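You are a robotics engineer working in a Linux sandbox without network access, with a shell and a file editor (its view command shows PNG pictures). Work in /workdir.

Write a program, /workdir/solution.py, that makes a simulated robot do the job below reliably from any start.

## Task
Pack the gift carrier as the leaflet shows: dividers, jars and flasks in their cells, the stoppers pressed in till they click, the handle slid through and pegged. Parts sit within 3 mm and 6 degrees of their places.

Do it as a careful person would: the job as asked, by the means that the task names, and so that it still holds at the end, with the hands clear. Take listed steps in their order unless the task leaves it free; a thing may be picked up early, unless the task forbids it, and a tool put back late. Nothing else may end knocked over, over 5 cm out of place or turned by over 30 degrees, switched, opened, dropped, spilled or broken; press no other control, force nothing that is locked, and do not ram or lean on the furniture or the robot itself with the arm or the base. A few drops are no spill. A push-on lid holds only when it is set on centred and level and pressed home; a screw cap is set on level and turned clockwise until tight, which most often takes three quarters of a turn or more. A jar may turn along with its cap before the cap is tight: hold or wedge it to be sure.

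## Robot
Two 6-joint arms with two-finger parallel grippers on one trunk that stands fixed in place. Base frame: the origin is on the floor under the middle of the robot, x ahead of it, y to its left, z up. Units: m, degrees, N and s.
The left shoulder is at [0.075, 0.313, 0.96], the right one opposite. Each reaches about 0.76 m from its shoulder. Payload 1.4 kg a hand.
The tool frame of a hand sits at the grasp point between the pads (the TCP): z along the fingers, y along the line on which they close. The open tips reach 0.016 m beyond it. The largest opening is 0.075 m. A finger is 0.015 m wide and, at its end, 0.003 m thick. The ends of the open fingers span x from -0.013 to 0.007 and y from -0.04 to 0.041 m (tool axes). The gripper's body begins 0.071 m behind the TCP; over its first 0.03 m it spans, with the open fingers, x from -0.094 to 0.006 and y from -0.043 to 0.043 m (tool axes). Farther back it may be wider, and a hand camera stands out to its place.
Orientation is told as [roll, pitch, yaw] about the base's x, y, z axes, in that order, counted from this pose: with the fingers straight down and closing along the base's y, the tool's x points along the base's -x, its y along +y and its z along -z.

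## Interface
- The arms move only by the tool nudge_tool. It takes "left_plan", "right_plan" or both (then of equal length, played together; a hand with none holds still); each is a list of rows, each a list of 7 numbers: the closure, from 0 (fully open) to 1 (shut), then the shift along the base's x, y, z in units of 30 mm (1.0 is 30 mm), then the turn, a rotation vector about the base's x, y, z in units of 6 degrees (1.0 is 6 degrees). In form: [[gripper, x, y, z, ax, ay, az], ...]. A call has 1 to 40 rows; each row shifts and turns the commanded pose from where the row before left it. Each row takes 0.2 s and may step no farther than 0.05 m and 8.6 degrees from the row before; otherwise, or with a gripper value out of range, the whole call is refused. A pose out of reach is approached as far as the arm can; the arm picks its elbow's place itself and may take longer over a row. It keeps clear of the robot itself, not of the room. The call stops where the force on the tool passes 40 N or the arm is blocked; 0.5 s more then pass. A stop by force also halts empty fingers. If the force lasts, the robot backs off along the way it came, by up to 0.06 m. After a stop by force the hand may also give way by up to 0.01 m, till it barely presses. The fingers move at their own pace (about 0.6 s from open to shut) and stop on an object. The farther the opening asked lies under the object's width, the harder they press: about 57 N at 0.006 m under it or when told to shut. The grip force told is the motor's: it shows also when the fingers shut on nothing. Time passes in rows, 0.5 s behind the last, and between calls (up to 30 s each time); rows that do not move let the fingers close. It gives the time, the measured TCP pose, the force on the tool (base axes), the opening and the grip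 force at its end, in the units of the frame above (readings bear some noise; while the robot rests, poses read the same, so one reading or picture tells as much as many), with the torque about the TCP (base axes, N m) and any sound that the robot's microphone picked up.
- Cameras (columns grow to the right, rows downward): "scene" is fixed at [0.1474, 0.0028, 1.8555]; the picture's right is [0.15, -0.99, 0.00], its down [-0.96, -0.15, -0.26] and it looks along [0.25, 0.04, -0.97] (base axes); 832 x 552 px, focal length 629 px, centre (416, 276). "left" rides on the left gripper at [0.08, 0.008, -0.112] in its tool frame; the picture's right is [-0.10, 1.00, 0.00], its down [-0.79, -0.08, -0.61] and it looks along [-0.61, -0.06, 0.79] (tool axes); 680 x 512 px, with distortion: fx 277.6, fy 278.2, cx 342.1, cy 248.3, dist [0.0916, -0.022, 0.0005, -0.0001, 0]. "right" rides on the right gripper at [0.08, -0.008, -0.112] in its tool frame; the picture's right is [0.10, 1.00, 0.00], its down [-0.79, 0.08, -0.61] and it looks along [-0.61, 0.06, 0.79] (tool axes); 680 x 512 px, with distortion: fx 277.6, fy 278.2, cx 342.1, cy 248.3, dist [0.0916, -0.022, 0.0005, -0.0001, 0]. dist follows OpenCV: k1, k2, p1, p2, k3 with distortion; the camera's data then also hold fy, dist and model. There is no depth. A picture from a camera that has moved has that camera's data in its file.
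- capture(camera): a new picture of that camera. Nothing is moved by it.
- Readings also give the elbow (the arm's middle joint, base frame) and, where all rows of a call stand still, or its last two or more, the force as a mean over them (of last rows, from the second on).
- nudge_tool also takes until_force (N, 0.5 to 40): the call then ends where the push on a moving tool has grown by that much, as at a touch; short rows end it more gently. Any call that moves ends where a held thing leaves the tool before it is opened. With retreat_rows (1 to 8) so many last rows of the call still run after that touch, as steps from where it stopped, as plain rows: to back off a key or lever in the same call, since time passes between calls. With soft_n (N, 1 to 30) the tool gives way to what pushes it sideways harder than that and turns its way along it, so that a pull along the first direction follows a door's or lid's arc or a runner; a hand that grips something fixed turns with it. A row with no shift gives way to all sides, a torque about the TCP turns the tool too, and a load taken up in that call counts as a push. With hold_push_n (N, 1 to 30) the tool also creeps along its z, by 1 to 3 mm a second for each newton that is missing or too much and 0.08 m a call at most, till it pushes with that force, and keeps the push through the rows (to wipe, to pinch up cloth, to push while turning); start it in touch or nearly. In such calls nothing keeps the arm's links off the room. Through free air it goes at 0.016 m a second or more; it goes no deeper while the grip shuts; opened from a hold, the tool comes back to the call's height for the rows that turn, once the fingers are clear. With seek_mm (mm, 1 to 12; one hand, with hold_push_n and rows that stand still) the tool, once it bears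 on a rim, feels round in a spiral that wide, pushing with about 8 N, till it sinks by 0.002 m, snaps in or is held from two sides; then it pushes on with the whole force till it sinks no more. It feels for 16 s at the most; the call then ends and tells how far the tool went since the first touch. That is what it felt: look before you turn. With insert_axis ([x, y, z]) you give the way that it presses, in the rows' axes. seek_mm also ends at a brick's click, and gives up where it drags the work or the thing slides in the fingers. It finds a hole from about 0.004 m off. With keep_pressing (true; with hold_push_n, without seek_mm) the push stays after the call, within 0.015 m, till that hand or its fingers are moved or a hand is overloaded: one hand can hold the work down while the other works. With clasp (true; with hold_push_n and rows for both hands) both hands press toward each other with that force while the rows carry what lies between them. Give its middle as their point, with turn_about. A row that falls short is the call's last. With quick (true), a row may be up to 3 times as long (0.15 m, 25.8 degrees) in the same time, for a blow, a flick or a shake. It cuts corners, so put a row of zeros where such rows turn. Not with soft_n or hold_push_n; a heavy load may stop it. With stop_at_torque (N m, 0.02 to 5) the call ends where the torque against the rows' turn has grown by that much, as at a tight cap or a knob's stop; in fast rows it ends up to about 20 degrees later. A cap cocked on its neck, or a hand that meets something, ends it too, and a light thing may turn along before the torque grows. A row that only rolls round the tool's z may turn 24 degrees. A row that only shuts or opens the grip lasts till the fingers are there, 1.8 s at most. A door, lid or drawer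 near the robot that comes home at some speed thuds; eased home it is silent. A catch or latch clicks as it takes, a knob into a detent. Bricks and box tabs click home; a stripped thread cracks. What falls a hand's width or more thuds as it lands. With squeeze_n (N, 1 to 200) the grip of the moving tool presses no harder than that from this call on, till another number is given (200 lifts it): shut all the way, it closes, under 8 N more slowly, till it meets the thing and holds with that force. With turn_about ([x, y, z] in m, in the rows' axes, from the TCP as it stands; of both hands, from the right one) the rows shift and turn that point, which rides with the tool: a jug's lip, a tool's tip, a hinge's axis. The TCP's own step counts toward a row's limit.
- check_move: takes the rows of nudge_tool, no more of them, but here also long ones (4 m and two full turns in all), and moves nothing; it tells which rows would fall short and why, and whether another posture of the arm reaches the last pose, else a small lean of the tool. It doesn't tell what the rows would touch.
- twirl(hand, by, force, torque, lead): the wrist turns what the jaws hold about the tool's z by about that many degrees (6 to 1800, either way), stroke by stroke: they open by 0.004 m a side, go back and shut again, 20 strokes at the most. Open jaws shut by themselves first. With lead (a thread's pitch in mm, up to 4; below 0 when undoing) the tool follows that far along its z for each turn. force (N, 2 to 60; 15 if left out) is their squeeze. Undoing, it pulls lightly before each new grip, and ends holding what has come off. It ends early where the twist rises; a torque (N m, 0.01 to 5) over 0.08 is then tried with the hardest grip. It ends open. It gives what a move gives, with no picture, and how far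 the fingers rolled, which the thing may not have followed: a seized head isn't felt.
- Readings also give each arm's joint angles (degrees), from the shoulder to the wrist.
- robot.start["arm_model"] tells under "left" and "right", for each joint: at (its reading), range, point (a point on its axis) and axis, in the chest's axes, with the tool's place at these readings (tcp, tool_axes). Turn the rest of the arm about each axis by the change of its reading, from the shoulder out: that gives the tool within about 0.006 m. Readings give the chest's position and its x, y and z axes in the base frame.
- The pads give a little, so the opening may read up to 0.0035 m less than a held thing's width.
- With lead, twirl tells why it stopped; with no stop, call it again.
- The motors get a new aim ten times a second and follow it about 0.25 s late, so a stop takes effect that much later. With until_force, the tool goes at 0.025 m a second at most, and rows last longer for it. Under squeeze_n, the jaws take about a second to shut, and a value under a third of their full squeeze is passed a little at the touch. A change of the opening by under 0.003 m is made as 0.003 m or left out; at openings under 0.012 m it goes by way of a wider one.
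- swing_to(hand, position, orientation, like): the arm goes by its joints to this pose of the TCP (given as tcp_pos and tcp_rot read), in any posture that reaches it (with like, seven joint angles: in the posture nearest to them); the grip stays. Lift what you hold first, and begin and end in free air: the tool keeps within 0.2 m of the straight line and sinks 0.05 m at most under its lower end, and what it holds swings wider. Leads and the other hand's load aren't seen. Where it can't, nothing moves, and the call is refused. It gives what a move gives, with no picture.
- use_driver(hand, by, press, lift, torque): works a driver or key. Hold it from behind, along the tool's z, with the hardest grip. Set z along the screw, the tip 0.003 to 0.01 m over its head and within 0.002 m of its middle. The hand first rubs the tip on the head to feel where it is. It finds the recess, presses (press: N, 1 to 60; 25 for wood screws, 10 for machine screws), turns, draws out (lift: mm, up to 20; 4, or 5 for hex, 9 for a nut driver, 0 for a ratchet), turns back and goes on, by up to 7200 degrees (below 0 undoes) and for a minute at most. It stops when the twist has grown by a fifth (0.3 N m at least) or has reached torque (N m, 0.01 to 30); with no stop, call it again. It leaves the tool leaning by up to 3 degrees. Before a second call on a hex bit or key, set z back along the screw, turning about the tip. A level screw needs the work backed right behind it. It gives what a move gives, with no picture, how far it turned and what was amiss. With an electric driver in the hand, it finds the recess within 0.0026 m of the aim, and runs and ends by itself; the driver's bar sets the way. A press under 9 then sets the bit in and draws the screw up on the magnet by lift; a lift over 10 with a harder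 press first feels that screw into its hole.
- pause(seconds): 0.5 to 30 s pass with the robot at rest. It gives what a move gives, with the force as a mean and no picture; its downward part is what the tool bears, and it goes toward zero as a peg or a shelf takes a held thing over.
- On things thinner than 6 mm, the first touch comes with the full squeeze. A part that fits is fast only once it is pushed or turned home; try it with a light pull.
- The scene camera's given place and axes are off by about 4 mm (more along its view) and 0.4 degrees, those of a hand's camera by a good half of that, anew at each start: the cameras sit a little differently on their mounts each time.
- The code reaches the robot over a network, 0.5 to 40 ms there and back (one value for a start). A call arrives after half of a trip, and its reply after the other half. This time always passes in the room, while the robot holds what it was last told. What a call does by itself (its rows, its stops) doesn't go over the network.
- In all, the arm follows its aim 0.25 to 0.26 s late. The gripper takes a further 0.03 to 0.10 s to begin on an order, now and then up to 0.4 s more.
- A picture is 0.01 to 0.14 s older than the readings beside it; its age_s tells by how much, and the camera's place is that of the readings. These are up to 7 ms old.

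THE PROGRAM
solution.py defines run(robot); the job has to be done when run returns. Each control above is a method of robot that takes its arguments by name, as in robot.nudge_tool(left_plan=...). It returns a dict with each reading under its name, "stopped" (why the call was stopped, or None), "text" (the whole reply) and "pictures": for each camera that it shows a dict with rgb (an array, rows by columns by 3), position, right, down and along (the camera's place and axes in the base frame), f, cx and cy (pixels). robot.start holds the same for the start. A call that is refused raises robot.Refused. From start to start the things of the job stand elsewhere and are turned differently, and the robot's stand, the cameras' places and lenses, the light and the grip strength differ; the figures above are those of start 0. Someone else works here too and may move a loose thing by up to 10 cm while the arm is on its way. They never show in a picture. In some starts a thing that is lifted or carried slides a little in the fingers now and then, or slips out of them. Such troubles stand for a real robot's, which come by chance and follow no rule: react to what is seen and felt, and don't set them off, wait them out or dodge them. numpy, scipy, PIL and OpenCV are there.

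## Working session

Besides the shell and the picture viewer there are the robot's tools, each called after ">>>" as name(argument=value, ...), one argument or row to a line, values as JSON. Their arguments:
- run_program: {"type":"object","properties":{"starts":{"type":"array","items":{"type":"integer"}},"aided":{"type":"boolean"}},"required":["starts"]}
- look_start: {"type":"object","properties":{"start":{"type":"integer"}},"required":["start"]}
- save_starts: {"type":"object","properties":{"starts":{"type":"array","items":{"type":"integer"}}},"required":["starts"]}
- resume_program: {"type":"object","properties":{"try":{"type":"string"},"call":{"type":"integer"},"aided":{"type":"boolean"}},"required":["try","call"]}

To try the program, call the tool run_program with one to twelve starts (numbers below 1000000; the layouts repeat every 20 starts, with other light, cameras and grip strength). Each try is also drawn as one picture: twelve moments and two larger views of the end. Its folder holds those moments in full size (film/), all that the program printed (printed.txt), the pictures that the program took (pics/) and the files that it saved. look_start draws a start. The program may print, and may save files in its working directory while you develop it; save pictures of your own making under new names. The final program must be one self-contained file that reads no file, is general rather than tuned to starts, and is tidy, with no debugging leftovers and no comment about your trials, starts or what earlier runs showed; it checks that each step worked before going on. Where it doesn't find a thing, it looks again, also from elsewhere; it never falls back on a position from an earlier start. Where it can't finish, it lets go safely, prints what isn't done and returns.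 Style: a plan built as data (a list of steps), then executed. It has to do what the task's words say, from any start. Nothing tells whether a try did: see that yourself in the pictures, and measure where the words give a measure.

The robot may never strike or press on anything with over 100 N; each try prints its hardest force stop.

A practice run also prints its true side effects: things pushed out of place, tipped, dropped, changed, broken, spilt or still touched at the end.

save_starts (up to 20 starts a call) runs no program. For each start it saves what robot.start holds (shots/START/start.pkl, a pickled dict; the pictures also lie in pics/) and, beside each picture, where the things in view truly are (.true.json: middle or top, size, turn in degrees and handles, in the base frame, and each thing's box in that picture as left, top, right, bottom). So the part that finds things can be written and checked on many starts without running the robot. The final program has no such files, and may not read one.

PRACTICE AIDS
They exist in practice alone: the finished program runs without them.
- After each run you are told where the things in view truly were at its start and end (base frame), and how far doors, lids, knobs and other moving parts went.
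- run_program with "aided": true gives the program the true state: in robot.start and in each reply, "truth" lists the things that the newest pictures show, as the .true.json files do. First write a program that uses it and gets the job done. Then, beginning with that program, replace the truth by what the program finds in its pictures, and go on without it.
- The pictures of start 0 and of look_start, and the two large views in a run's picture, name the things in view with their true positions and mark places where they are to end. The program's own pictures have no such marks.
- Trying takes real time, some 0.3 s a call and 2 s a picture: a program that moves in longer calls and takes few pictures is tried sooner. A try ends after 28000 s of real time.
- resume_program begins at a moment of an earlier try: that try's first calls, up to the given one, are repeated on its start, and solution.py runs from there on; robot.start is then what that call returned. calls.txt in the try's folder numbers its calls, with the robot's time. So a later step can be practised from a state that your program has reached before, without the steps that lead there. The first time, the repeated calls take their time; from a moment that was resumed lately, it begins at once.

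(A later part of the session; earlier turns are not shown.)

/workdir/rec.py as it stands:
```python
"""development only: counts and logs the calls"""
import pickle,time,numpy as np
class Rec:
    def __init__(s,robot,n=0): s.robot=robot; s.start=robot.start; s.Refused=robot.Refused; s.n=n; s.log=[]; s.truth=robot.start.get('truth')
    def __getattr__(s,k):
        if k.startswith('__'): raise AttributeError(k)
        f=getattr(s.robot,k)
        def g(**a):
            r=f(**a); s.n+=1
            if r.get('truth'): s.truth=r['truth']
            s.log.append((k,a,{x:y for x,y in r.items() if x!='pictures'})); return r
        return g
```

```bash
cd /workdir; ls; wc -l src/*; cat build.sh; cat harness.py; cat cks.txt | tail -20; cat cfg.json
```

```text
__pycache__
a.txt
b.txt
build.sh
cfg.json
cks.txt
data
dev.py
e1.py
fake.py
fitkin.py
harness.py
inst16.pkl
k2.py
kin.py
lib.py
mont.py
pics
rec.py
runs
sfm.py
shots
sol.py
solution.py
src
start0
t1.py
t10.py
t11.py
t12.py
t13.py
t14.py
t15.py
t16.py
t17.py
t18.py
t19.py
t2.py
t20.py
t21.py
t22.py
t23.py
t24.py
t25.py
t26.py
t27.py
t28.py
t29.py
t3.py
t30.py
t4.py
t5.py
t6.py
t7.py
t8.py
t9.py
v
   95 src/a_base.py
  118 src/b_chain.py
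   54 src/c_view.py
  165 src/d_shape.py
  228 src/e_parts.py
   99 src/f_fit.py
  163 src/g_calib.py
  204 src/h_arm.py
   94 src/i_rig.py
  200 src/j_find.py
  162 src/k_plan.py
   62 src/l_sight.py
  199 src/m_skill.py
   49 src/n_job.py
 1892 total
#!/bin/bash
cd /workdir; cat src/[a-z]_*.py > sol.py
"""development only: checkpoints, logs and overlays round sol.py"""
import pickle,time,json,os,copyreg,traceback,sol
from sol import *
from dev import overlay,mont,U,kname
from rec import Rec
def _kind(n): return KINDS[n]
def _step(i): return PLAN[i]
copyreg.pickle(Kind,lambda k:(_kind,(k.name,))); copyreg.pickle(Step,lambda s:(_step,(PLAN.index(s),)))
LOG=[]; OUT=None; S=dict(tag='',n=0,ims=[],lab=[])
def say(*a): print('%4d'%S['r'].n,*a,file=OUT,flush=True)
def f1(v): return ' '.join('%.1f'%x for x in np.ravel(v))
def flush():
    if S['ims']: mont(S['ims'],6,'ov_%s.jpg'%S['tag'],labels=S['lab'])
    S['ims']=[]; S['lab']=[]
def hook():
    bf=sol.best_fit
    def best_fit(rig,thing,views,ways,wider):
        T0=thing.T
        try: m=bf(rig,thing,views,ways,wider); bad=None
        except Lost as e: m=Match(T0); bad=e
        c=thing.kind.middle[None]; d=np.r_[(carry(m.T,c)-carry(T0,c))[0],step_to(T0,m.T)[3:]]*U
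        say('   fit',thing.kind.name,''.join(v.name[0] for v in views),'%.2f n%d'%(m.score,m.count),'d',f1(d))
        if (thing.kind.shape is not CARRIER or bad or len(views)==1) and len(views)<4:
            for v in views:
                try: S['ims'].append(overlay(v,[(thing.kind.shape,m.T)],others=rig.table.screens(thing),pad=25,box_=260)); S['lab'].append('%d %s %.2f'%(S['r'].n,v.name[0],m.score))
                except Exception: pass
        if bad: raise bad
        return m
    sol.best_fit=best_fit
    snd=Arm.send
    def send(self,aims,rest=0,**o):
        a0=self.aim; r=snd(self,aims,rest,**o); rep=self.rig.reply
        LOG.append(dict(side=self.side,n=S['r'].n,a0=a0,aims=np.array(aims),aim=self.aim,read=self.read,rest=rest,o=o,held=self.held and self.held.kind.name,F=self.reading('ft_force'),stopped=r))
        extra=[l for l in rep['text'].split('\n') if any(w in l.lower() for w in('sound','heard','click','thud','short','slip','left the'))]
        if r or o or extra: say('   send',self.side[0],o,'->',r,extra,'F',f1(self.reading('ft_force')))
        return r
    Arm.send=send
    crp=Arm.creep
    def creep(self,goals,point=np.zeros(3),guided=0.):
        ms=[]
        try:
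            for g in goals:
                w=unit((g-self.goal)[:3,3])
                try: crp(self,[g],point,guided)
                finally: m=(carry(g,point[None])-carry(self.T,point[None]))[0]*1000; ms.append('%.1f/%.0f'%(norm(np.cross(m,w)),m@w))
        finally: say('   creep',self.side[0],'G'*bool(guided),' '.join(ms),'lead',f1(self.lead[:3]*1000),'F',f1(self.reading('ft_force')))
    Arm.creep=creep
    pk=sol.pick
    def pick(rig,arm,thing,grip,hold):
        G=thing.kind.grips[grip]; say(' pick',thing.kind.name,arm.side,'at',f1(thing.middle*1000),'up %.2f'%thing.T[2,2],'grip',f1(G[:3,3]*1000),'lean %.0f'%(np.arctan2(-G[0,2],-G[2,2])/DEG),'tilt %.0f cost %.1f play %.1f'%(angle_between((hold.T@G)[:3,2],-EZ)/DEG,hold.cost,hold.play*1000))
        pk(rig,arm,thing,grip,hold); say('   opening %.1f'%(arm.opening*1000),arm.reading('finger_force'))
    sol.pick=pick
def key(rep): return [round(x,4) for s in SIDES for x in rep[s+'_tcp_pos']]
def find_ck(start):
    best=[]
    for l in open('/workdir/cks.txt'):
        path,k=l.split(' ',1); best.append((-np.abs(np.array(json.loads(k))-key(start)).max(),path))
    return max(best)[1]
def save(rig,k):
    open('/workdir/cks.txt','a').write('%s/ck%d.pkl %s\n'%(os.getcwd(),k,json.dumps(key(rig.reply))))
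    r,rep=rig.robot,rig.reply; rig.robot=None; rig.reply={a:b for a,b in rep.items() if a!='pictures'}
    pickle.dump((rig,k,r.n),open('ck%d.pkl'%k,'wb')); rig.robot=r; pickle.dump(LOG,open('log.pkl','wb'))
def report(rig,step):
    t=step.part(rig.table)
    if t is None: return 'no part'
    C=rig.table.carrier.T; want=carry(step.seat,t.kind.middle[None])[0]; s='mine '+f1((carry(inverse(C),t.middle[None])[0]-want)*1000)
    tr=S['r'].truth
    if tr:
        c=[u for u in tr if 'gift' in u['name']]; us=[u for u in tr if kname(u)==t.kind.name]
        if c and us:
            Ct=pose(turn(EZ*c[0]['yaw']*DEG),np.array(c[0]['centre'])-[0,0,.086]); e=min(((carry(inverse(Ct),np.array([u['centre']]))[0]-want,u['tilt']) for u in us),key=lambda x:norm(x[0])); s+=' | true '+f1(e[0]*1000)+' tilt %d'%e[1]
    return s
def run(robot):
    global OUT
    OUT=open('dev.txt','w'); cfg=json.load(open('/workdir/cfg.json')); r=S['r']=Rec(robot); hook(); t0=time.time(); first=-2
    if robot.start['time']>1:
        rig,first,r.n=pickle.load(open(find_ck(robot.start),'rb')); cfg.update(cfg.get(str(first),{})); rig.robot=r; rig.reply=dict(rig.reply,**{k:v for k,v in robot.start.items() if k!='pictures'})
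    else: rig=Rig(r)
    try:
        if cfg.get('script'): exec(open(cfg['script']).read(),dict(globals(),rig=rig)); return
        for k in range(first,min(cfg.get('until',99),len(PLAN))):
            S['tag']=str(k); say('STEP',k,PLAN[k].kind.name if k>=0 else '')
            if k==-2: sol.survey(rig)
            elif k==-1: sol.draw_near(rig)
            else: sol.pack(rig,PLAN[k])
            flush(); save(rig,k+1); line='done %d call %d t %.0f real %.0f %s'%(k,r.n,rig.reply['time'],time.time()-t0,report(rig,PLAN[k]) if k>=0 else ''); say(line); print(line)
    except Exception as e:
        say(traceback.format_exc()); save(rig,99); print('FAILED',S['tag'],repr(e))
    finally: flush(); pickle.dump(LOG,open('log.pkl','wb'))
/workdir/runs/014_start16/ck-1.pkl [0.2716, 0.4703, 1.0301, 0.2714, -0.4733, 1.0311]
/workdir/runs/014_start16/ck0.pkl [0.2895, 0.0944, 0.8494, 0.2705, -0.4725, 1.0311]
/workdir/runs/014_start18/ck-1.pkl [0.2711, 0.4715, 1.0328, 0.2713, -0.4734, 1.0309]
/workdir/runs/014_start18/ck0.pkl [0.296, 0.1273, 0.8455, 0.2709, -0.4729, 1.0316]
/workdir/runs/014_start18/ck1.pkl [0.2822, 0.4632, 1.0324, 0.3821, -0.0029, 0.8743]
/workdir/runs/014_start18/ck2.pkl [0.281, 0.4626, 1.0326, 0.3344, 0.0849, 0.8571]
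/workdir/runs/014_start18/ck3.pkl [0.2803, 0.4616, 1.0308, 0.337, 0.0216, 0.8574]
/workdir/runs/014_start3/ck-1.pkl [0.2698, 0.4721, 1.0305, 0.2728, -0.4719, 1.0312]
/workdir/runs/014_start3/ck0.pkl [0.2938, 0.0652, 0.8488, 0.2719, -0.4713, 1.0315]
/workdir/runs/014_start3/ck1.pkl [0.2686, 0.4717, 1.0338, 0.3573, -0.0391, 0.8591]
/workdir/runs/014_start3/ck2.pkl [0.2674, 0.4715, 1.0347, 0.3122, 0.0366, 0.8596]
/workdir/runs/014_start3/ck3.pkl [0.2693, 0.4711, 1.0336, 0.3808, -0.0246, 0.8556]
/workdir/runs/014_start8/ck-1.pkl [0.2709, 0.4725, 1.0319, 0.2717, -0.4723, 1.0309]
/workdir/runs/014_start8/ck0.pkl [0.3431, 0.0894, 0.8476, 0.2706, -0.4716, 1.0311]
/workdir/runs/014_start8/ck1.pkl [0.2602, 0.473, 1.035, 0.4023, -0.0237, 0.8735]
/workdir/runs/014_start8/ck2.pkl [0.2615, 0.4732, 1.0314, 0.3538, 0.0716, 0.8604]
/workdir/runs/014_start8/ck3.pkl [0.2596, 0.4753, 1.0333, 0.3604, 0.0033, 0.8585]
/workdir/runs/015_start18/ck4.pkl [0.419, 0.0167, 0.9015, 0.262, -0.4678, 1.034]
/workdir/runs/015_start18/ck5.pkl [0.3992, 0.0619, 0.9049, 0.2592, -0.4682, 1.0338]
/workdir/runs/015_start18/ck6.pkl [0.405, 0.1291, 0.9081, 0.256, -0.4704, 1.0339]
{"until":6,"ck":"AUTO"}
```

```bash
cd /workdir; cat src/a_base.py src/b_chain.py src/c_view.py
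```

```text
"""Packs the gift carrier as its leaflet shows.

The arms read their poses some degrees off, so the program first calibrates them from their own
cameras. It then finds every part by matching its outline in several pictures, and works through
PLAN. Lengths are in metres and angles in radians; poses are 4x4 matrices in the base frame.
"""
import copy
import itertools

import cv2
import numpy as np
from scipy import sparse
from scipy.sparse.csgraph import connected_components, dijkstra
from scipy.spatial.transform import Rotation

MM = 0.001
DEG = np.pi / 180
EX, EY, EZ = np.eye(3)
DOWN = np.diag([-1.0, 1.0, -1.0])
SIDES = {"left": 1, "right": -1}
TABLE = 0.760
BOARD = 0.770


class Trouble(Exception):
    """An action did not work out; the step that it belongs to may be tried again."""


# ---------------------------------------------------------------- geometry

def dot(a, b):
    return np.einsum("...i,...i", a, b)


def norm(v):
    return np.sqrt(dot(v, v))


def unit(v):
    v = np.asarray(v, float)
    return v / (norm(v)[..., None] + 1e-12)


def wrap(angle):
    return (angle + np.pi) % (2 * np.pi) - np.pi


def turn(vector):
    return Rotation.from_rotvec(np.reshape(vector, (-1, 3))).as_matrix().reshape(*np.shape(vector), 3)


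def pose(R=np.eye(3), p=(0, 0, 0)):
    R, p = np.asarray(R, float), np.asarray(p, float)
    T = np.zeros(np.broadcast_shapes(R.shape[:-2], p.shape[:-1]) + (4, 4))
    T[..., :3, :3], T[..., :3, 3], T[..., 3, 3] = R, p, 1
    return T


def inverse(T):
    R = np.swapaxes(T[..., :3, :3], -1, -2)
    return pose(R, -(R @ T[..., :3, 3:])[..., 0])


def carry(T, points):
    """The points of a body that has pose T, or each of a stack of poses."""
    return points @ np.swapaxes(T[..., :3, :3], -1, -2) + T[..., None, :3, 3]


def moved(T, shift):
    return pose(T[..., :3, :3], T[..., :3, 3] + shift)


def step_to(A, B):
    """The shift and the turn, in base axes, that lead from pose A to pose B."""
    shift, spin = B[..., :3, 3] - A[..., :3, 3], B[..., :3, :3] @ np.swapaxes(A[..., :3, :3], -1, -2)
    return np.concatenate([shift, Rotation.from_matrix(spin.reshape(-1, 3, 3)).as_rotvec().reshape(shift.shape)], -1)


def stepped(T, step):
    return pose(turn(step[..., 3:]) @ T[..., :3, :3], T[..., :3, 3] + step[..., :3])


def angle_between(a, b):
    return np.arccos(np.clip(dot(unit(a), unit(b)), -1, 1))


def heading(v):
    return np.arctan2(v[..., 1], v[..., 0])


def squared_up(R):
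    U, _, V = np.linalg.svd(R)
    return U @ V


# ---------------------------------------------------------------- kinematics

class Chain:
    """Kinematics of one arm, with the errors of its readings.

    Its six angles are the yaw, three pitches, the wrist's swing and the tool's roll. `errors` holds
    the joints' offsets, their sag under the arm's weight, the camera's seat and the arm's stand, six
    numbers each.
    """

    def __init__(self, start, side):
        model = start["arm_model"][side]
        chest = np.array(start["chest axes"]).T
        real = [0, 1, 3, 4, 5, 6]
        points = np.array(model["point"])[real] @ chest.T + start["chest position"]
        axes = unit(np.array(model["axis"])[real] @ chest.T)
        tool = pose(squared_up(chest @ np.array(model["tool_axes"]).T), chest @ model["tcp"] + start["chest position"])
        wrist = points[4] + axes[4] * ((points[5] - points[4]) @ axes[4])
        self.base = np.array([points[0, 0], points[0, 1], points[1, 2]])
        self.links = norm(np.diff([self.base, *points[1:4], wrist], axis=0))
        self.wrist = carry(inverse(tool), wrist[None])[0]
        here = self.angles(tool)
        sign = np.sign(np.sum(self.frames(here)[2] * axes, axis=1))
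        travel = (np.array(model["range"]) - np.array(model["at"])[:, None])[real] * DEG
        ends = here[:, None] + sign[:, None] * travel
        self.low, self.high = ends.min(axis=1), ends.max(axis=1)
        self.low[2] = 8 * DEG
        look = Rotation.from_euler("xyz", [-37.73, 0, 90 + 5.6 * SIDES[side]], degrees=True)
        self.given_mount = pose(look.as_matrix(), [0.0797, 0.0078 * SIDES[side], -0.112])
        self.errors = np.zeros(24)

    def angles(self, T):
        """Joint angles for a tool pose, or for a stack of them; NaN where the arm is too short."""
        R = T[..., :3, :3]
        w = T[..., :3, 3] + R @ self.wrist - self.base
        yaw = heading(w)
        out = np.stack([np.cos(yaw), np.sin(yaw), 0 * yaw], -1)
        z = R[..., 2]
        dip = np.arctan2(-z[..., 2], dot(z, out))
        swing = np.arcsin(np.clip(dot(z, np.cross(EZ, out)), -1, 1))
        across = np.sin(dip)[..., None] * out + np.cos(dip)[..., None] * EZ
        roll = np.arctan2(dot(across, R[..., 1]), -dot(across, R[..., 0]))
        l0, l1, l2, l3 = self.links
        r = norm(w[..., :2]) - l0 - l3 * np.cos(dip)
        h = -w[..., 2] - l3 * np.sin(dip)
        with np.errstate(invalid="ignore"):
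            elbow = np.arccos((r * r + h * h - l1 * l1 - l2 * l2) / (2 * l1 * l2))
        shoulder = np.arctan2(h, r) - np.arctan2(l2 * np.sin(elbow), l1 + l2 * np.cos(elbow))
        return np.stack([yaw, shoulder, elbow, wrap(dip - shoulder - elbow), swing, roll], -1)

    def frames(self, q):
        """The tool's pose, and a point and the axis of each joint."""
        cos, sin = np.cos(q)[..., None], np.sin(q)[..., None]
        out = cos[..., 0, :] * EX + sin[..., 0, :] * EY
        side = np.cross(EZ, out)
        points, dip = [self.base + 0 * out], 0 * q[..., :1]
        for k, length in enumerate(self.links):
            dip = dip + (q[..., k:k + 1] if k else 0)
            ahead = np.cos(dip) * out - np.sin(dip) * EZ
            points.append(points[-1] + length * ahead)
        across = np.sin(dip) * out + np.cos(dip) * EZ
        z = cos[..., 4, :] * ahead + sin[..., 4, :] * side
        y = cos[..., 4, :] * side - sin[..., 4, :] * ahead
        R = np.stack([sin[..., 5, :] * y - cos[..., 5, :] * across, sin[..., 5, :] * across + cos[..., 5, :] * y, z], -1)
        axes = np.stack([EZ + 0 * out, side, side, side, across, z], -2)
        return pose(R, points[-1] - R @ self.wrist), np.stack(points + points[-1:], -2), axes

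    def tool(self, q):
        return self.frames(q)[0]

    def weight(self, q):
        """The torque of the arm's own weight on each joint."""
        tool, points, axes = self.frames(q)
        p = np.moveaxis(points, -2, 0)
        middles = [(p[1] + p[2]) / 2, (p[2] + p[3]) / 2, p[3], p[4], p[4] + 0.06 * tool[..., :3, 2]]
        torque = np.zeros(q.shape)
        for link, (middle, mass) in enumerate(zip(middles, (1.5, 1.0, 0.5, 0.4, 0.7))):
            about = dot(np.cross(middle[..., None, :] - points, -9.81 * mass * EZ), axes)
            torque[..., :link + 2] += about[..., :link + 2]
        return torque

    def slip(self, q):
        """How far the joints truly lie from their readings."""
        return self.errors[:6] + self.errors[6:12] * self.weight(q)

    def true_angles(self, read):
        q = self.angles(read)
        return q + self.slip(q)

    def as_read(self, q):
        """The tool pose that is read when the joints truly stand at q."""
        return self.tool(q - self.slip(q - self.errors[:6]))

    def slack(self, q):
        """How far the joints are from their ends; negative out of reach."""
        q = q - self.errors[:6]
        return np.nan_to_num(np.minimum(q - self.low, self.high - q).min(axis=-1), nan=-1)

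    @property
    def mount(self):
        return stepped(self.given_mount, self.errors[12:18])

    @property
    def stand(self):
        return stepped(np.eye(4), self.errors[18:])

    def solve(self, T):
        """True joint angles for a true tool pose."""
        return self.angles(inverse(self.stand) @ T)

    def place(self, q):
        """The true tool pose at true joint angles."""
        return self.stand @ self.tool(q)

    def camera(self, read):
        return self.place(self.true_angles(read)) @ self.mount


# ---------------------------------------------------------------- pictures

class View:
    """A picture, with the best known pose of its camera and the pose and opening that were read of each hand."""

    def __init__(self, name, picture, hands=None):
        self.name, self.hands = name, hands
        self.rgb = np.ascontiguousarray(picture["rgb"])
        self.focal = np.array([picture["f"], picture.get("fy", picture["f"])])
        self.centre = np.array([picture["cx"], picture["cy"]])
        self.dist = np.array(picture.get("dist", np.zeros(5)), float)
        axes = squared_up(np.stack([picture["right"], picture["down"], picture["along"]], 1))
        self.T = pose(axes, picture["position"])
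        self.size = np.array(self.rgb.shape[1::-1])
        self.cache = {}
        self.cover([])

    def project(self, points):
        """Pixels of points in the base frame; far outside for what the camera cannot see."""
        x, y, depth = (points @ axis - self.T[:3, 3] @ axis for axis in self.T[:3, :3].T)
        x, y = x / np.maximum(depth, 1e-6), y / np.maximum(depth, 1e-6)
        r2 = np.minimum(x * x + y * y, 3.0)
        k1, k2, p1, p2, k3 = self.dist
        gain = 1 + r2 * (k1 + r2 * (k2 + r2 * k3))
        u = x * gain + 2 * p1 * x * y + p2 * (r2 + 2 * x * x)
        v = y * gain + 2 * p2 * x * y + p1 * (r2 + 2 * y * y)
        return np.stack([u * self.focal[0] + self.centre[0], v * self.focal[1] + self.centre[1]], -1).clip(-2e4, 2e4)

    def cover(self, pieces):
        """Marks what convex pieces of the robot, given as sets of points, take up in the picture."""
        self.pieces, covered = pieces, np.zeros(self.rgb.shape[:2], np.uint8)
        covered[[0, -1]] = covered[:, [0, -1]] = 1
        for points in pieces:
            points = points[(points - self.T[:3, 3]) @ self.T[:3, 2] > 0.01]
            if len(points):
                cv2.fillConvexPoly(covered, cv2.convexHull(np.round(self.project(points)).astype(np.int32)), 1)
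        self.free = 1 - cv2.dilate(covered, np.ones((7, 7)))

    def normalised(self, pixels):
        K = np.array([[self.focal[0], 0, self.centre[0]], [0, self.focal[1], self.centre[1]], [0, 0, 1]])
        return cv2.undistortPointsIter(np.float64(pixels)[:, None], K, self.dist, None, None, (3, 30, 1e-8))[:, 0]

    def rays(self, normalised):
        return unit(np.c_[normalised, np.ones(len(normalised))] @ self.T[:3, :3].T)


def sample(image, pixels):
    """Values of an image at an array of pixels; 0 outside."""
    flat = pixels.reshape(-1, 2).astype(np.float32)
    padded = np.resize(flat, (len(flat) // 1024 + 1, 1024, 2))
    values = cv2.remap(image, padded, None, cv2.INTER_LINEAR)
    return values.reshape(-1, *image.shape[2:])[:len(flat)].reshape(pixels.shape[:-1] + image.shape[2:])
```

```bash
cd /workdir; cat src/d_shape.py src/e_parts.py
```

```text
# ---------------------------------------------------------------- shapes

class Solids:
    """Boxes and upright cylinders, each with a pose and half sizes, for questions of room and sight."""

    def __init__(self, poses=(), halves=(), round_=()):
        self.poses = np.reshape(poses, (-1, 4, 4))
        self.halves = np.reshape(halves, (-1, 3))
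        self.round = np.array(round_, bool)

    def __add__(self, other):
        return Solids(np.r_[self.poses, other.poses], np.r_[self.halves, other.halves], np.r_[self.round, other.round])

    def at(self, T):
        return Solids(T @ self.poses, self.halves, self.round)

    def gap(self, points, radii=0.0, most=0.03):
        """From each ball to the nearest solid, up to `most`; negative inside."""
        flat = np.ascontiguousarray(points.reshape(-1, 3).T, np.float32)
        radii = np.broadcast_to(np.float32(radii), points.shape[:-1]).ravel()
        least = np.full(len(radii), most, np.float32)
        low, high = flat - (radii + most), flat + (radii + most)
        extents = (np.abs(self.poses[:, :3, :3]) @ self.halves[..., None])[..., 0]
        starts, ends = np.float32(self.poses[:, :3, 3] - extents), np.float32(self.poses[:, :3, 3] + extents)
        within = (starts < high.max(axis=1, initial=-9)) & (ends > low.min(axis=1, initial=9))
        for k in np.flatnonzero(within.all(axis=1)):
            near = np.flatnonzero((low[2] < ends[k, 2]) & (low[1] < ends[k, 1]) & (high[1] > starts[k, 1])
                                  & (low[0] < ends[k, 0]) & (high[0] > starts[k, 0]))
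            T, half = np.float32(self.poses[k]), np.float32(self.halves[k])
            local = T[:3, :3].T @ (flat[:, near] - T[:3, 3:])
            if self.round[k]:
                out = np.array([np.hypot(local[0], local[1]) - half[0], np.abs(local[2]) - half[2]])
            else:
                out = np.abs(local) - half[:, None]
            gap = np.sqrt(np.sum(np.maximum(out, 0) ** 2, axis=0)) + np.minimum(out.max(axis=0), 0)
            least[near] = np.minimum(least[near], gap - radii[near])
        return least.reshape(points.shape[:-1])

    def skins(self, spacing):
        """Points on the surface of each solid."""
        skins = []
        for T, half, is_round in zip(self.poses, self.halves, self.round):
            x, y, z = (np.linspace(-h, h, int(2 * h / spacing) + 2) for h in half)
            if is_round:
                points = np.array([(*p, h) for p in circle(half[0], int(6.3 * half[0] / spacing) + 8) for h in z])
            else:
                points = np.array(list(itertools.product(x, y, z)))
                points = points[(np.abs(points) == half).any(axis=1)]
            skins.append(carry(T, points))
        return skins

    def hides(self, points, eye, inset=0.6 * MM):
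        """Whether a solid stands between the eye and each point."""
        middle = points.mean(axis=0)
        apart = self.poses[:, :3, 3] - middle
        along = np.clip(apart @ (eye - middle) / dot(eye - middle, eye - middle), 0, 1)
        near = norm(apart - along[:, None] * (eye - middle)) < norm(self.halves) + norm(points - middle).max()
        back, is_round = inverse(self.poses[near]), self.round[near]
        start = np.moveaxis(carry(back, points), -1, 0).copy()
        way = np.moveaxis(carry(back, eye[None]), -1, 0) - start + 1e-12
        half = (self.halves[near] - inset).T[..., None]
        low, high = (-half - start) / way, (half - start) / way
        enter, leave = np.minimum(low, high), np.maximum(low, high)
        (x, y, _), (u, v, _) = start[:, is_round], way[:, is_round]
        a, b = u * u + v * v, u * x + v * y
        root = np.sqrt(np.maximum(b * b - a * (x * x + y * y - half[0, is_round] ** 2), 0))
        enter[:2, is_round], leave[:2, is_round] = (-b - root) / a, (-b + root) / a
        return (np.maximum(enter.max(axis=0), 0) < np.minimum(leave.min(axis=0), 1)).any(axis=0)


def box(x, y, z):
    """A box from its spans in millimetres."""
    spans = np.sort(np.array([x, y, z], float), axis=1) * MM
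    return Solids([pose(p=spans.mean(axis=1))], [np.diff(spans)[:, 0] / 2], [False])


def drum(radius, low, high, x=0):
    return Solids([pose(p=[x * MM, 0, (low + high) / 2 * MM])], np.array([radius, radius, (high - low) / 2]) * MM, [True])


def rod(a, b, radius):
    z = unit(b - a)
    x = unit(np.cross(z, np.eye(3)[np.argmin(np.abs(z))]))
    return Solids([pose(np.c_[x, np.cross(z, x), z], (a + b) / 2)], [radius, radius, norm(b - a) / 2], [True])


def prism(corners, axis, span, hollow=False, sides=True):
    """The edges of a polygon swept along an axis, in millimetres: both ends and the normals of both faces."""
    corners = np.array(corners, float)
    flat = np.insert(corners, axis, 0, axis=1)
    along = np.eye(3)[axis]
    ahead = np.roll(flat, -1, axis=0)
    way = np.sign(np.cross(flat, ahead).sum(axis=0) @ along) * (-1 if hollow else 1)
    out = unit(np.cross(ahead - flat, along)) * way
    low, high = sorted(span)
    edges = [np.stack([flat + along * at, ahead + along * at, out, along * face + 0 * out], 1) for at, face in ((low, -1), (high, 1))]
    if sides:
        edges.append(np.stack([flat + along * low, flat + along * high, out, np.roll(out, 1, axis=0)], 1))
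    return np.concatenate(edges)


def block(x, y, z):
    return prism(oblong(x, y), 2, z)


def hole(radius, x, y, height):
    """The edge of a round hole in a level face."""
    return prism(circle(radius, 12, (x, y)), 2, (height, height), hollow=True, sides=False)[12:]


def oblong(a, b):
    return [(a[0], b[0]), (a[1], b[0]), (a[1], b[1]), (a[0], b[1])]


def mirrored(half):
    """A polygon from its half at positive first coordinates."""
    return list(half) + [(-a, b) for a, b in reversed(half)]


def circle(radius, count, centre=(0, 0)):
    angles = np.arange(count) * 2 * np.pi / count
    return np.c_[np.cos(angles), np.sin(angles)] * radius + centre


class Shape:
    """A rigid thing: its solids, its sharp edges and the flanks of what is round about its z axis.

    `rims` are (radius, height, face) with face 1 for a rim seen from above and -1 from below; `flanks` are
    pairs of (radius, height). All are given in millimetres. Glassware names what is `opaque` in it.
    """

    def __init__(self, solids, edges=(), rims=(), flanks=(), spacing=3.0, opaque=None):
        self.solids = sum(solids, Solids())
        self.opaque = sum(opaque or solids, Solids())
        rows = []
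        for a, b, *normals in np.concatenate(edges) if len(edges) else ():
            count = max(1, round(norm(b - a) / spacing))
            rows += [[(a + (b - a) * (k + 0.5) / count) * MM, unit(b - a), *normals] for k in range(count)]
        for radius, height, face in rims:
            for x, y in circle(1, max(10, round(6.3 * radius / spacing))):
                rows.append([np.array([x * radius, y * radius, height]) * MM, (-y, x, 0), (x, y, 0), EZ * face])
        self.marks = np.array(rows, float).reshape(-1, 4, 3)
        rows = []
        for a, b in np.array(flanks, float).reshape(-1, 2, 2):
            count = max(1, round(norm(b - a) / spacing))
            rows += [[*(a + (b - a) * (k + 0.5) / count) * MM, *unit(b - a)] for k in range(count)]
        self.flanks = np.array(rows).reshape(-1, 4)

    def outline(self, eye):
        """Points and tangents of the edges, and which face an eye, or each of a stack of eyes, in the own frame."""
        eye = eye[..., None, :]
        sight = eye - self.marks[:, 0]
        facing = np.maximum(dot(sight, self.marks[:, 2]), dot(sight, self.marks[:, 3])) > 0
        points, tangents, seen = [self.marks[:, 0] + 0 * eye], [self.marks[:, 1] + 0 * eye], [facing]
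        radius, height, outward, upward = self.flanks.T
        cosine = (radius + outward / upward * (eye[..., 2] - height)) / (norm(eye[..., :2]) + 1e-9)
        for way in (-1, 1):
            angle = heading(eye) + way * np.arccos(np.clip(cosine, -1, 1))
            radial = np.stack([np.cos(angle), np.sin(angle), 0 * angle], -1)
            points.append(radial * radius[:, None] + height[:, None] * EZ)
            tangents.append(radial * outward[:, None] + upward[:, None] * EZ)
            seen.append(np.abs(cosine) < 0.95)
        return np.concatenate(points, -2), np.concatenate(tangents, -2), np.concatenate(seen, -1)


# ---------------------------------------------------------------- the things of the job
# Each has its origin in the middle of its underside as it stands in the carrier, and x along its length.

def carrier_shape():
    solids = [box((-104, 104), (-71.5, 71.5), (0, 5))]
    edges = [prism(oblong((-96.3, 96.3), (-63.7, 63.7)), 2, (5, 5), hollow=True, sides=False)[4:]]
    for s in (1, -1):
        end, side = (s * 104.2, s * 96.3), (s * 71.5, s * 63.7)
        solids += [box((-104, 104), side, (0, 49.2)), box(end, (-71.5, 71.5), (0, 49.2)), box(end, (-20, 20), (0, 140.3)),
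                   box(end, (-20, 20), (159.7, 172)), box(end, (7.8, 20), (140, 160)), box(end, (-20, -7.8), (140, 160))]
        edges += [prism(oblong((-104.2, 104.2), (0, 49.2)), 1, side),
                  prism(mirrored([(63.7, 0), (63.7, 49.2), (20, 49.2), (20, 172.1)]), 0, end),
                  prism(oblong((-7.8, 7.8), (140.3, 159.7)), 0, end, hollow=True)]
    return Shape(solids, edges, spacing=5)


def divider_shape(half_outline):
    length = max(x for x, _ in half_outline)
    return Shape([box((-length, length), (-1.5, 1.5), (0, 56))], [prism(mirrored(half_outline), 1, (-1.5, 1.5))], spacing=4)


def handle_shape():
    edges = [block((-128, 128), (-7, 7), (0, 18)), hole(3.6, -116, 0, 18), hole(3.6, 116, 0, 18)]
    for s in (1, -1):
        edges.append(prism(oblong((-4, 4), (3, 15)), 0, (s * 134, s * 134), sides=False)[(4 if s > 0 else 0):][:4])
        edges.append([[(s * 128, y * 7, 9 + z * 9), (s * 134, y * 4, 9 + z * 6), (s, 2 * y, 0), (s, 0, 2 * z)]
                      for y in (1, -1) for z in (1, -1)])
    return Shape([box((-128, 128), (-7, 7), (0, 18)), box((-134, 134), (-4, 4), (3, 15))], edges, spacing=4)


def board_shape(width, depth, fittings, holes):
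    blocks = [((-width / 2, width / 2), (-depth / 2, depth / 2), (-10, -0.5))] + fittings
    return Shape([box(*b) for b in blocks], [block(*b) for b in blocks] + [hole(*h) for h in holes], spacing=8)


CARRIER = carrier_shape()
LONG_DIVIDER = divider_shape([(90.5, 0), (95.5, 5), (95.5, 56), (36.5, 56), (34.4, 51), (34.4, 28),
                              (30.6, 28), (30.6, 51), (28.5, 56)])
SHORT_DIVIDER = divider_shape([(1.9, 28), (1.9, 5), (4, 0), (58, 0), (63, 5), (63, 53.5), (60.5, 56)])
HANDLE = handle_shape()
JAR = Shape([drum(28, 0, 74), drum(23, 74, 96)], rims=[(22.9, 95.7, 1), (22.9, 83, -1), (24, 3, -1)],
            flanks=[((22.9, 83), (22.9, 95)), ((25.5, 5), (25.5, 66)), ((25.5, 69), (20.9, 77)), ((27.9, 8), (27.9, 66))],
            opaque=[drum(24.8, 4, 68), drum(19.5, 68, 83), drum(22.6, 83.3, 95.4)])
FLASK = Shape([drum(28, 0, 58), drum(23, 58, 68), drum(17.5, 68, 78), drum(12.3, 78, 115)],
              rims=[(12.9, 75.6, 1), (12, 115, 1), (24, 2, -1)],
              flanks=[((24.6, 5), (24.6, 52)), ((23.5, 55), (13, 75)), ((27.9, 8), (27.9, 54)), ((26.2, 58), (14.1, 79)),
                      ((11.8, 84), (12.5, 112)), ((8.1, 101), (8.1, 113))],
              opaque=[drum(24, 3, 53), drum(18, 53, 64), drum(12, 64, 75)])
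STOPPER = Shape([drum(12.3, 13, 27), drum(7.3, 0, 13)], rims=[(12.3, 26.2, 1), (12.2, 13.1, -1), (6.7, 0.3, -1)],
                flanks=[((12.3, 13.5), (12.3, 26)), ((7.3, 2), (7.3, 13))], spacing=2,
                opaque=[drum(12.3, 13, 26.3), drum(7, 0, 13)])
PEG = Shape([drum(6.9, 24, 40), drum(3, 0, 24)], rims=[(6.8, 39.6, 1), (6.5, 24.2, -1), (1.8, 0.3, -1)],
            flanks=[((6.9, 25), (6.9, 39)), ((3.05, 5), (3.05, 24)), ((2, 0.5), (3.05, 4.5))], spacing=1.5,
            opaque=[drum(6.9, 24, 40), drum(3, 4, 24)])
GLASS_BOARD = board_shape(270, 270, [((-110, 110), (-115, -85), (0, 13.7))], [(8.1, x, -100, 13.7) for x in (-88, 0, 88)])
CARD_BOARD = board_shape(
    280, 270,
    [((-x, x), (y + s * 2.2, y + s * 7.8), (0, 11.7)) for x, y in ((80, 110), (55, 60), (55, 12)) for s in (1, -1)]
    + [((x - 5, x + 5), (-60, -20), (0, 8)) for x in (-80, 80)] + [((-70, 70), (-115, -85), (0, 26))],
    [(3.6, x, -100, 26) for x in (-35, 35)])


def resting(height=0.0, tilt=0.0, roll=0.0):
    """The pose of a thing at rest, seen from the ground under it; in millimetres and degrees."""
    return pose(turn(EY * tilt * DEG) @ turn(EX * roll * DEG), EZ * height * MM)


def grips(width, places, leans, depths=(0,), cost=0.0):
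    """Ways to hold a thing: the tool's pose in the thing's frame, the width between the pads and a cost.

    The pads close along the thing's y on one of the `places`, which lies `depths` millimetres beyond the tool's
    origin, and the fingers lean by one of the `leans` from pointing down. Later depths cost more.
    """
    return [(pose(turn(EY * lean * DEG) @ DOWN, np.array(place) * MM) @ pose(p=np.array([-0.5, 0, -depth]) * MM),
             width * MM, cost + 0.3 * rank)
            for place in places for lean in leans for rank, depth in enumerate(depths)]


class Kind:
    """A sort of thing, with its poses at rest and the ways to hold it.

    `mark` is the part of it that has the colour `tint`: a hue in degrees and a lightness in relation to the boards,
    each followed by its spread. A match of its outline is beyond doubt from the score `sure` on.
    """

    def __init__(self, name, shape, tint, rests, holds, mark=None, sure=0.58, filled=False):
        self.name, self.shape, self.tint, self.rests, self.filled = name, shape, tint, rests, filled
        self.mark, self.sure = mark or shape.solids, sure
        self.patch = Solids(self.mark.poses, 0.7 * self.mark.halves, self.mark.round).skins(6 * MM)[0]
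        self.round = bool(shape.solids.round.all())
        self.skin = np.concatenate(shape.solids.skins(9 * MM))
        self.middle = (self.skin.min(axis=0) + self.skin.max(axis=0)) / 2
        self.radius = norm(self.skin - self.middle).max()
        self.centre = self.mark.poses[0, :3, 3]
        self.core = self.middle + 0.7 * (self.skin - self.middle)
        spins = turn(np.arange(0, 360, 12 if self.round else 180)[:, None] * EZ * DEG)
        if shape is HANDLE:
            spins = np.r_[spins, spins @ turn(np.pi * EX)]
        self.twins = pose(spins, self.middle - spins @ self.middle if shape is HANDLE else np.zeros(3))
        self.stopovers = rests[:2 if filled else 0 if tint is CARD else 1] + [resting(12.3, 90), resting(20.8, 110)] * (shape is STOPPER)
        self.grips, self.widths, self.costs = (np.array(column) for column in zip(*holds))


def end_to_end(length):
    """Ways to hold a small round thing by both its ends."""
    across = pose(turn(EX * 90 * DEG), EZ * length / 2 * MM)
    return [(across @ grip, *rest) for grip, *rest in grips(length, up(0), [0], (10, 12.5), cost=1)]


def up(*heights):
    return [(0, 0, height) for height in heights]


def along(places, y, z):
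    return [(s * x, y, z) for x in places for s in ((1, -1) if x else (1,))]


def jar_kind(name, tint):
    holds = (grips(46, up(90), range(-84, 85, 7), (2, 7)) + grips(56, up(40, 52), range(-133, 134, 14), cost=1))
    return Kind(name, JAR, tint, [resting(), resting(28, 90)], holds, drum(23, 83, 96), 0.48, True)


GREEN, WOOD, CARD = (140, 25, 0.75, 0.6), (70, 9, 0.9, 0.5), (65.5, 3.5, 0.75, 0.15)
KINDS = {kind.name: kind for kind in [
    Kind("carrier", CARRIER, WOOD, [resting()], grips(7.8, along((0, 65), -67.6, 46), range(-20, 21, 10)),
         box((-104, 104), (-71.5, 71.5), (0, 20))),
    Kind("long divider", LONG_DIVIDER, CARD, [resting(), resting(1.5, roll=90)],
         grips(3, along((0, 12, 50), 0, 47), range(-42, 43, 7), (3, 7))),
    Kind("short divider", SHORT_DIVIDER, CARD, [resting(), resting(1.5, roll=90)],
         grips(3, along((18, 28, 38), 0, 47), range(-42, 43, 7), (3, 7))),
    Kind("handle", HANDLE, (58, 3.5, 0.75, 0.2), [resting(8), resting(), resting(7, roll=90), resting(15, roll=90)],
         grips(14, along((118,), 0, 9), range(-56, 57, 7), (5, 8)) + grips(14, along((0, 40), 0, 9), range(-45, 46, 15), (8,))),
    jar_kind("ajvar jar", (42, 6, 0.8, 0.3)),
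    jar_kind("plum butter jar", (-22, 20, 0.7, 0.4)),
    jar_kind("apricot jar", (59.5, 3.5, 1.11, 0.09)),
    Kind("flask", FLASK, (76, 10, 0.73, 0.1), [resting(), resting(28, 91)],
         grips(24, up(100), range(-84, 85, 7), (0, 6)) + grips(56, up(36, 48), range(-133, 134, 14), cost=1),
         drum(25, 10, 60), 0.48, True),
    Kind("peg", PEG, (45, 6, 0.73, 0.25), [resting(6.9, 90), resting(), resting(40, 180)],
         grips(13.8, up(32.5), range(-175, 176, 7), (9, 11, 13)) + end_to_end(40), drum(6.9, 24, 40)),
    Kind("stopper", STOPPER, (57, 6, 0.58, 0.22), [resting(), resting(6.5, 67), resting(27, 180), resting(12.3, 90)],
         grips(24.6, up(20.5), range(-175, 176, 7), (9, 11.5)) + end_to_end(27), drum(12.3, 13, 27), 0.55)]}
CONTENTS = {"short divider": 2, "flask": 3, "peg": 2, "stopper": 3}
BERTHS = {"long divider": [(1, 0, 110, 0)], "short divider": [(1, 0, 60, 0), (1, 0, 12, 0)],
          "stopper": [(0, x, -100, 0.5) for x in (-88, 0, 88)], "peg": [(1, x, -100, 2) for x in (-35, 35)]}


class Thing:
    def __init__(self, kind, T):
        self.kind, self.T, self.step = kind, T, None
        self.handicap, self.way_out = np.zeros((2, len(kind.grips))), 40 * MM * EZ

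    @property
    def solids(self):
        return self.kind.shape.solids.at(self.T)

    @property
    def opaque(self):
        return self.kind.shape.opaque.at(self.T)

    @property
    def middle(self):
        return carry(self.T, self.kind.middle[None])[0]

    def twin_near(self, T):
        """Of the poses in which the thing looks the same as now, the one nearest to T."""
        if self.kind.round:
            return self.T @ pose(turn(EZ * heading(self.T[:3, :3].T @ T[:3, 0])))
        return min(self.T @ self.kind.twins, key=lambda twin: norm(step_to(twin, T)[3:]))


# ---------------------------------------------------------------- the hand

OPEN = 75 * MM
FINGER = np.array([(16, 6, -5, 2.5), (0, 6.7, -20, 4.6), (-13, 7.4, -32, 7), (-35, 8, -53, 15.5),
                   (-47, 8.6, -80, 20.5), (-55, 9, -86, 24), (-72, 10, -86, 24)])


def hand_solids(side):
    """The hand without its fingers: plate, plug, motor, and the camera on its rod."""
    y = 8 * SIDES[side]
    return (box((-94, 10), (-43, 43), (-86, -62)) + box((-94, -72), (-20, 20), (-108, -86)) + drum(29, -200, -86, x=-44)
            + box((-16, 75), (y - 4, y + 4), (-127, -119)) + box((72, 98), (y - 10, y + 10), (-134, -106)))


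def finger_pieces(opening):
    """Both fingers as convex sets of points; FINGER lists height, front, back and thickness."""
    rings = np.array([[(x, y, z) for x in (front, back) for y in (0, thick)] for z, front, back, thick in FINGER]) * MM
    pieces = [np.concatenate(np.linspace(a, b, 3)) for a, b in zip(rings, rings[1:])]
    return [(piece + EY * opening / 2) * [1, s, 1] for piece in pieces for s in (1, -1)]


def finger_balls():
    rows = []
    for z in (14, 10, 5, 0, -6, -13, -21, -30, -40, -50, -60):
        front, back, thick = (np.interp(-z, -FINGER[:, 0], FINGER[:, k]) for k in (1, 2, 3))
        count = int((front - back - thick) / max(0.8 * thick, 6)) + 2
        rows += [(x, thick / 2, z, thick / 2) for x in np.linspace(back + thick / 2, front - thick / 2, count)]
    return np.array(rows)


FINGER_BALLS = finger_balls()


def hand_balls(side):
    """Balls that fill the shut hand: middles, radii, and how they move as it opens.

    The farther from the tips, the more they allow for error.
    """
    y = 8 * SIDES[side]
    rows = np.array([*FINGER_BALLS, *FINGER_BALLS * [1, -1, 1, 1],
                     *[(x, s, -74, 13) for x in np.linspace(-83, -1, 6) for s in np.linspace(-32, 32, 5)],
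                     *[(x, s, z, 4) for x in (-91, 7) for s in (-40, 40) for z in (-66, -82)],
                     *[(-44, 0, z, 30) for z in range(-100, -190, -20)], (-83, -10, -98, 13), (-83, 10, -98, 13),
                     *[(x, y, -123, 5) for x in range(-8, 75, 11)], (85, y, -120, 15)])
    rows[:, 3] += 0.025 * norm(rows[:, :3] - [0, 0, 16])
    moving = np.arange(len(rows)) < 2 * len(FINGER_BALLS)
    return rows[:, :3] * MM, rows[:, 3] * MM, np.outer(np.sign(rows[:, 1]) * moving / 2, EY)


def finger_outline(opening):
    """The edges by which a hand's camera sees its own open fingers."""
    corners = np.array([(6.2, 0, 15.35), (6.2, 2.8, 15.35), (7.4, 6.85, -13.1), (8.5, 21.25, -50.6),
                        (-5.4, 0, 15.35), (-28.6, 0, -15.6)]) + EY * opening / 2 / MM
    edges = [[corners[a] * [1, s, 1], corners[b] * [1, s, 1], EX, EX] for a, b in ((0, 1), (1, 2), (2, 3), (4, 5)) for s in (1, -1)]
    return Shape([], [edges], spacing=1.2)
```

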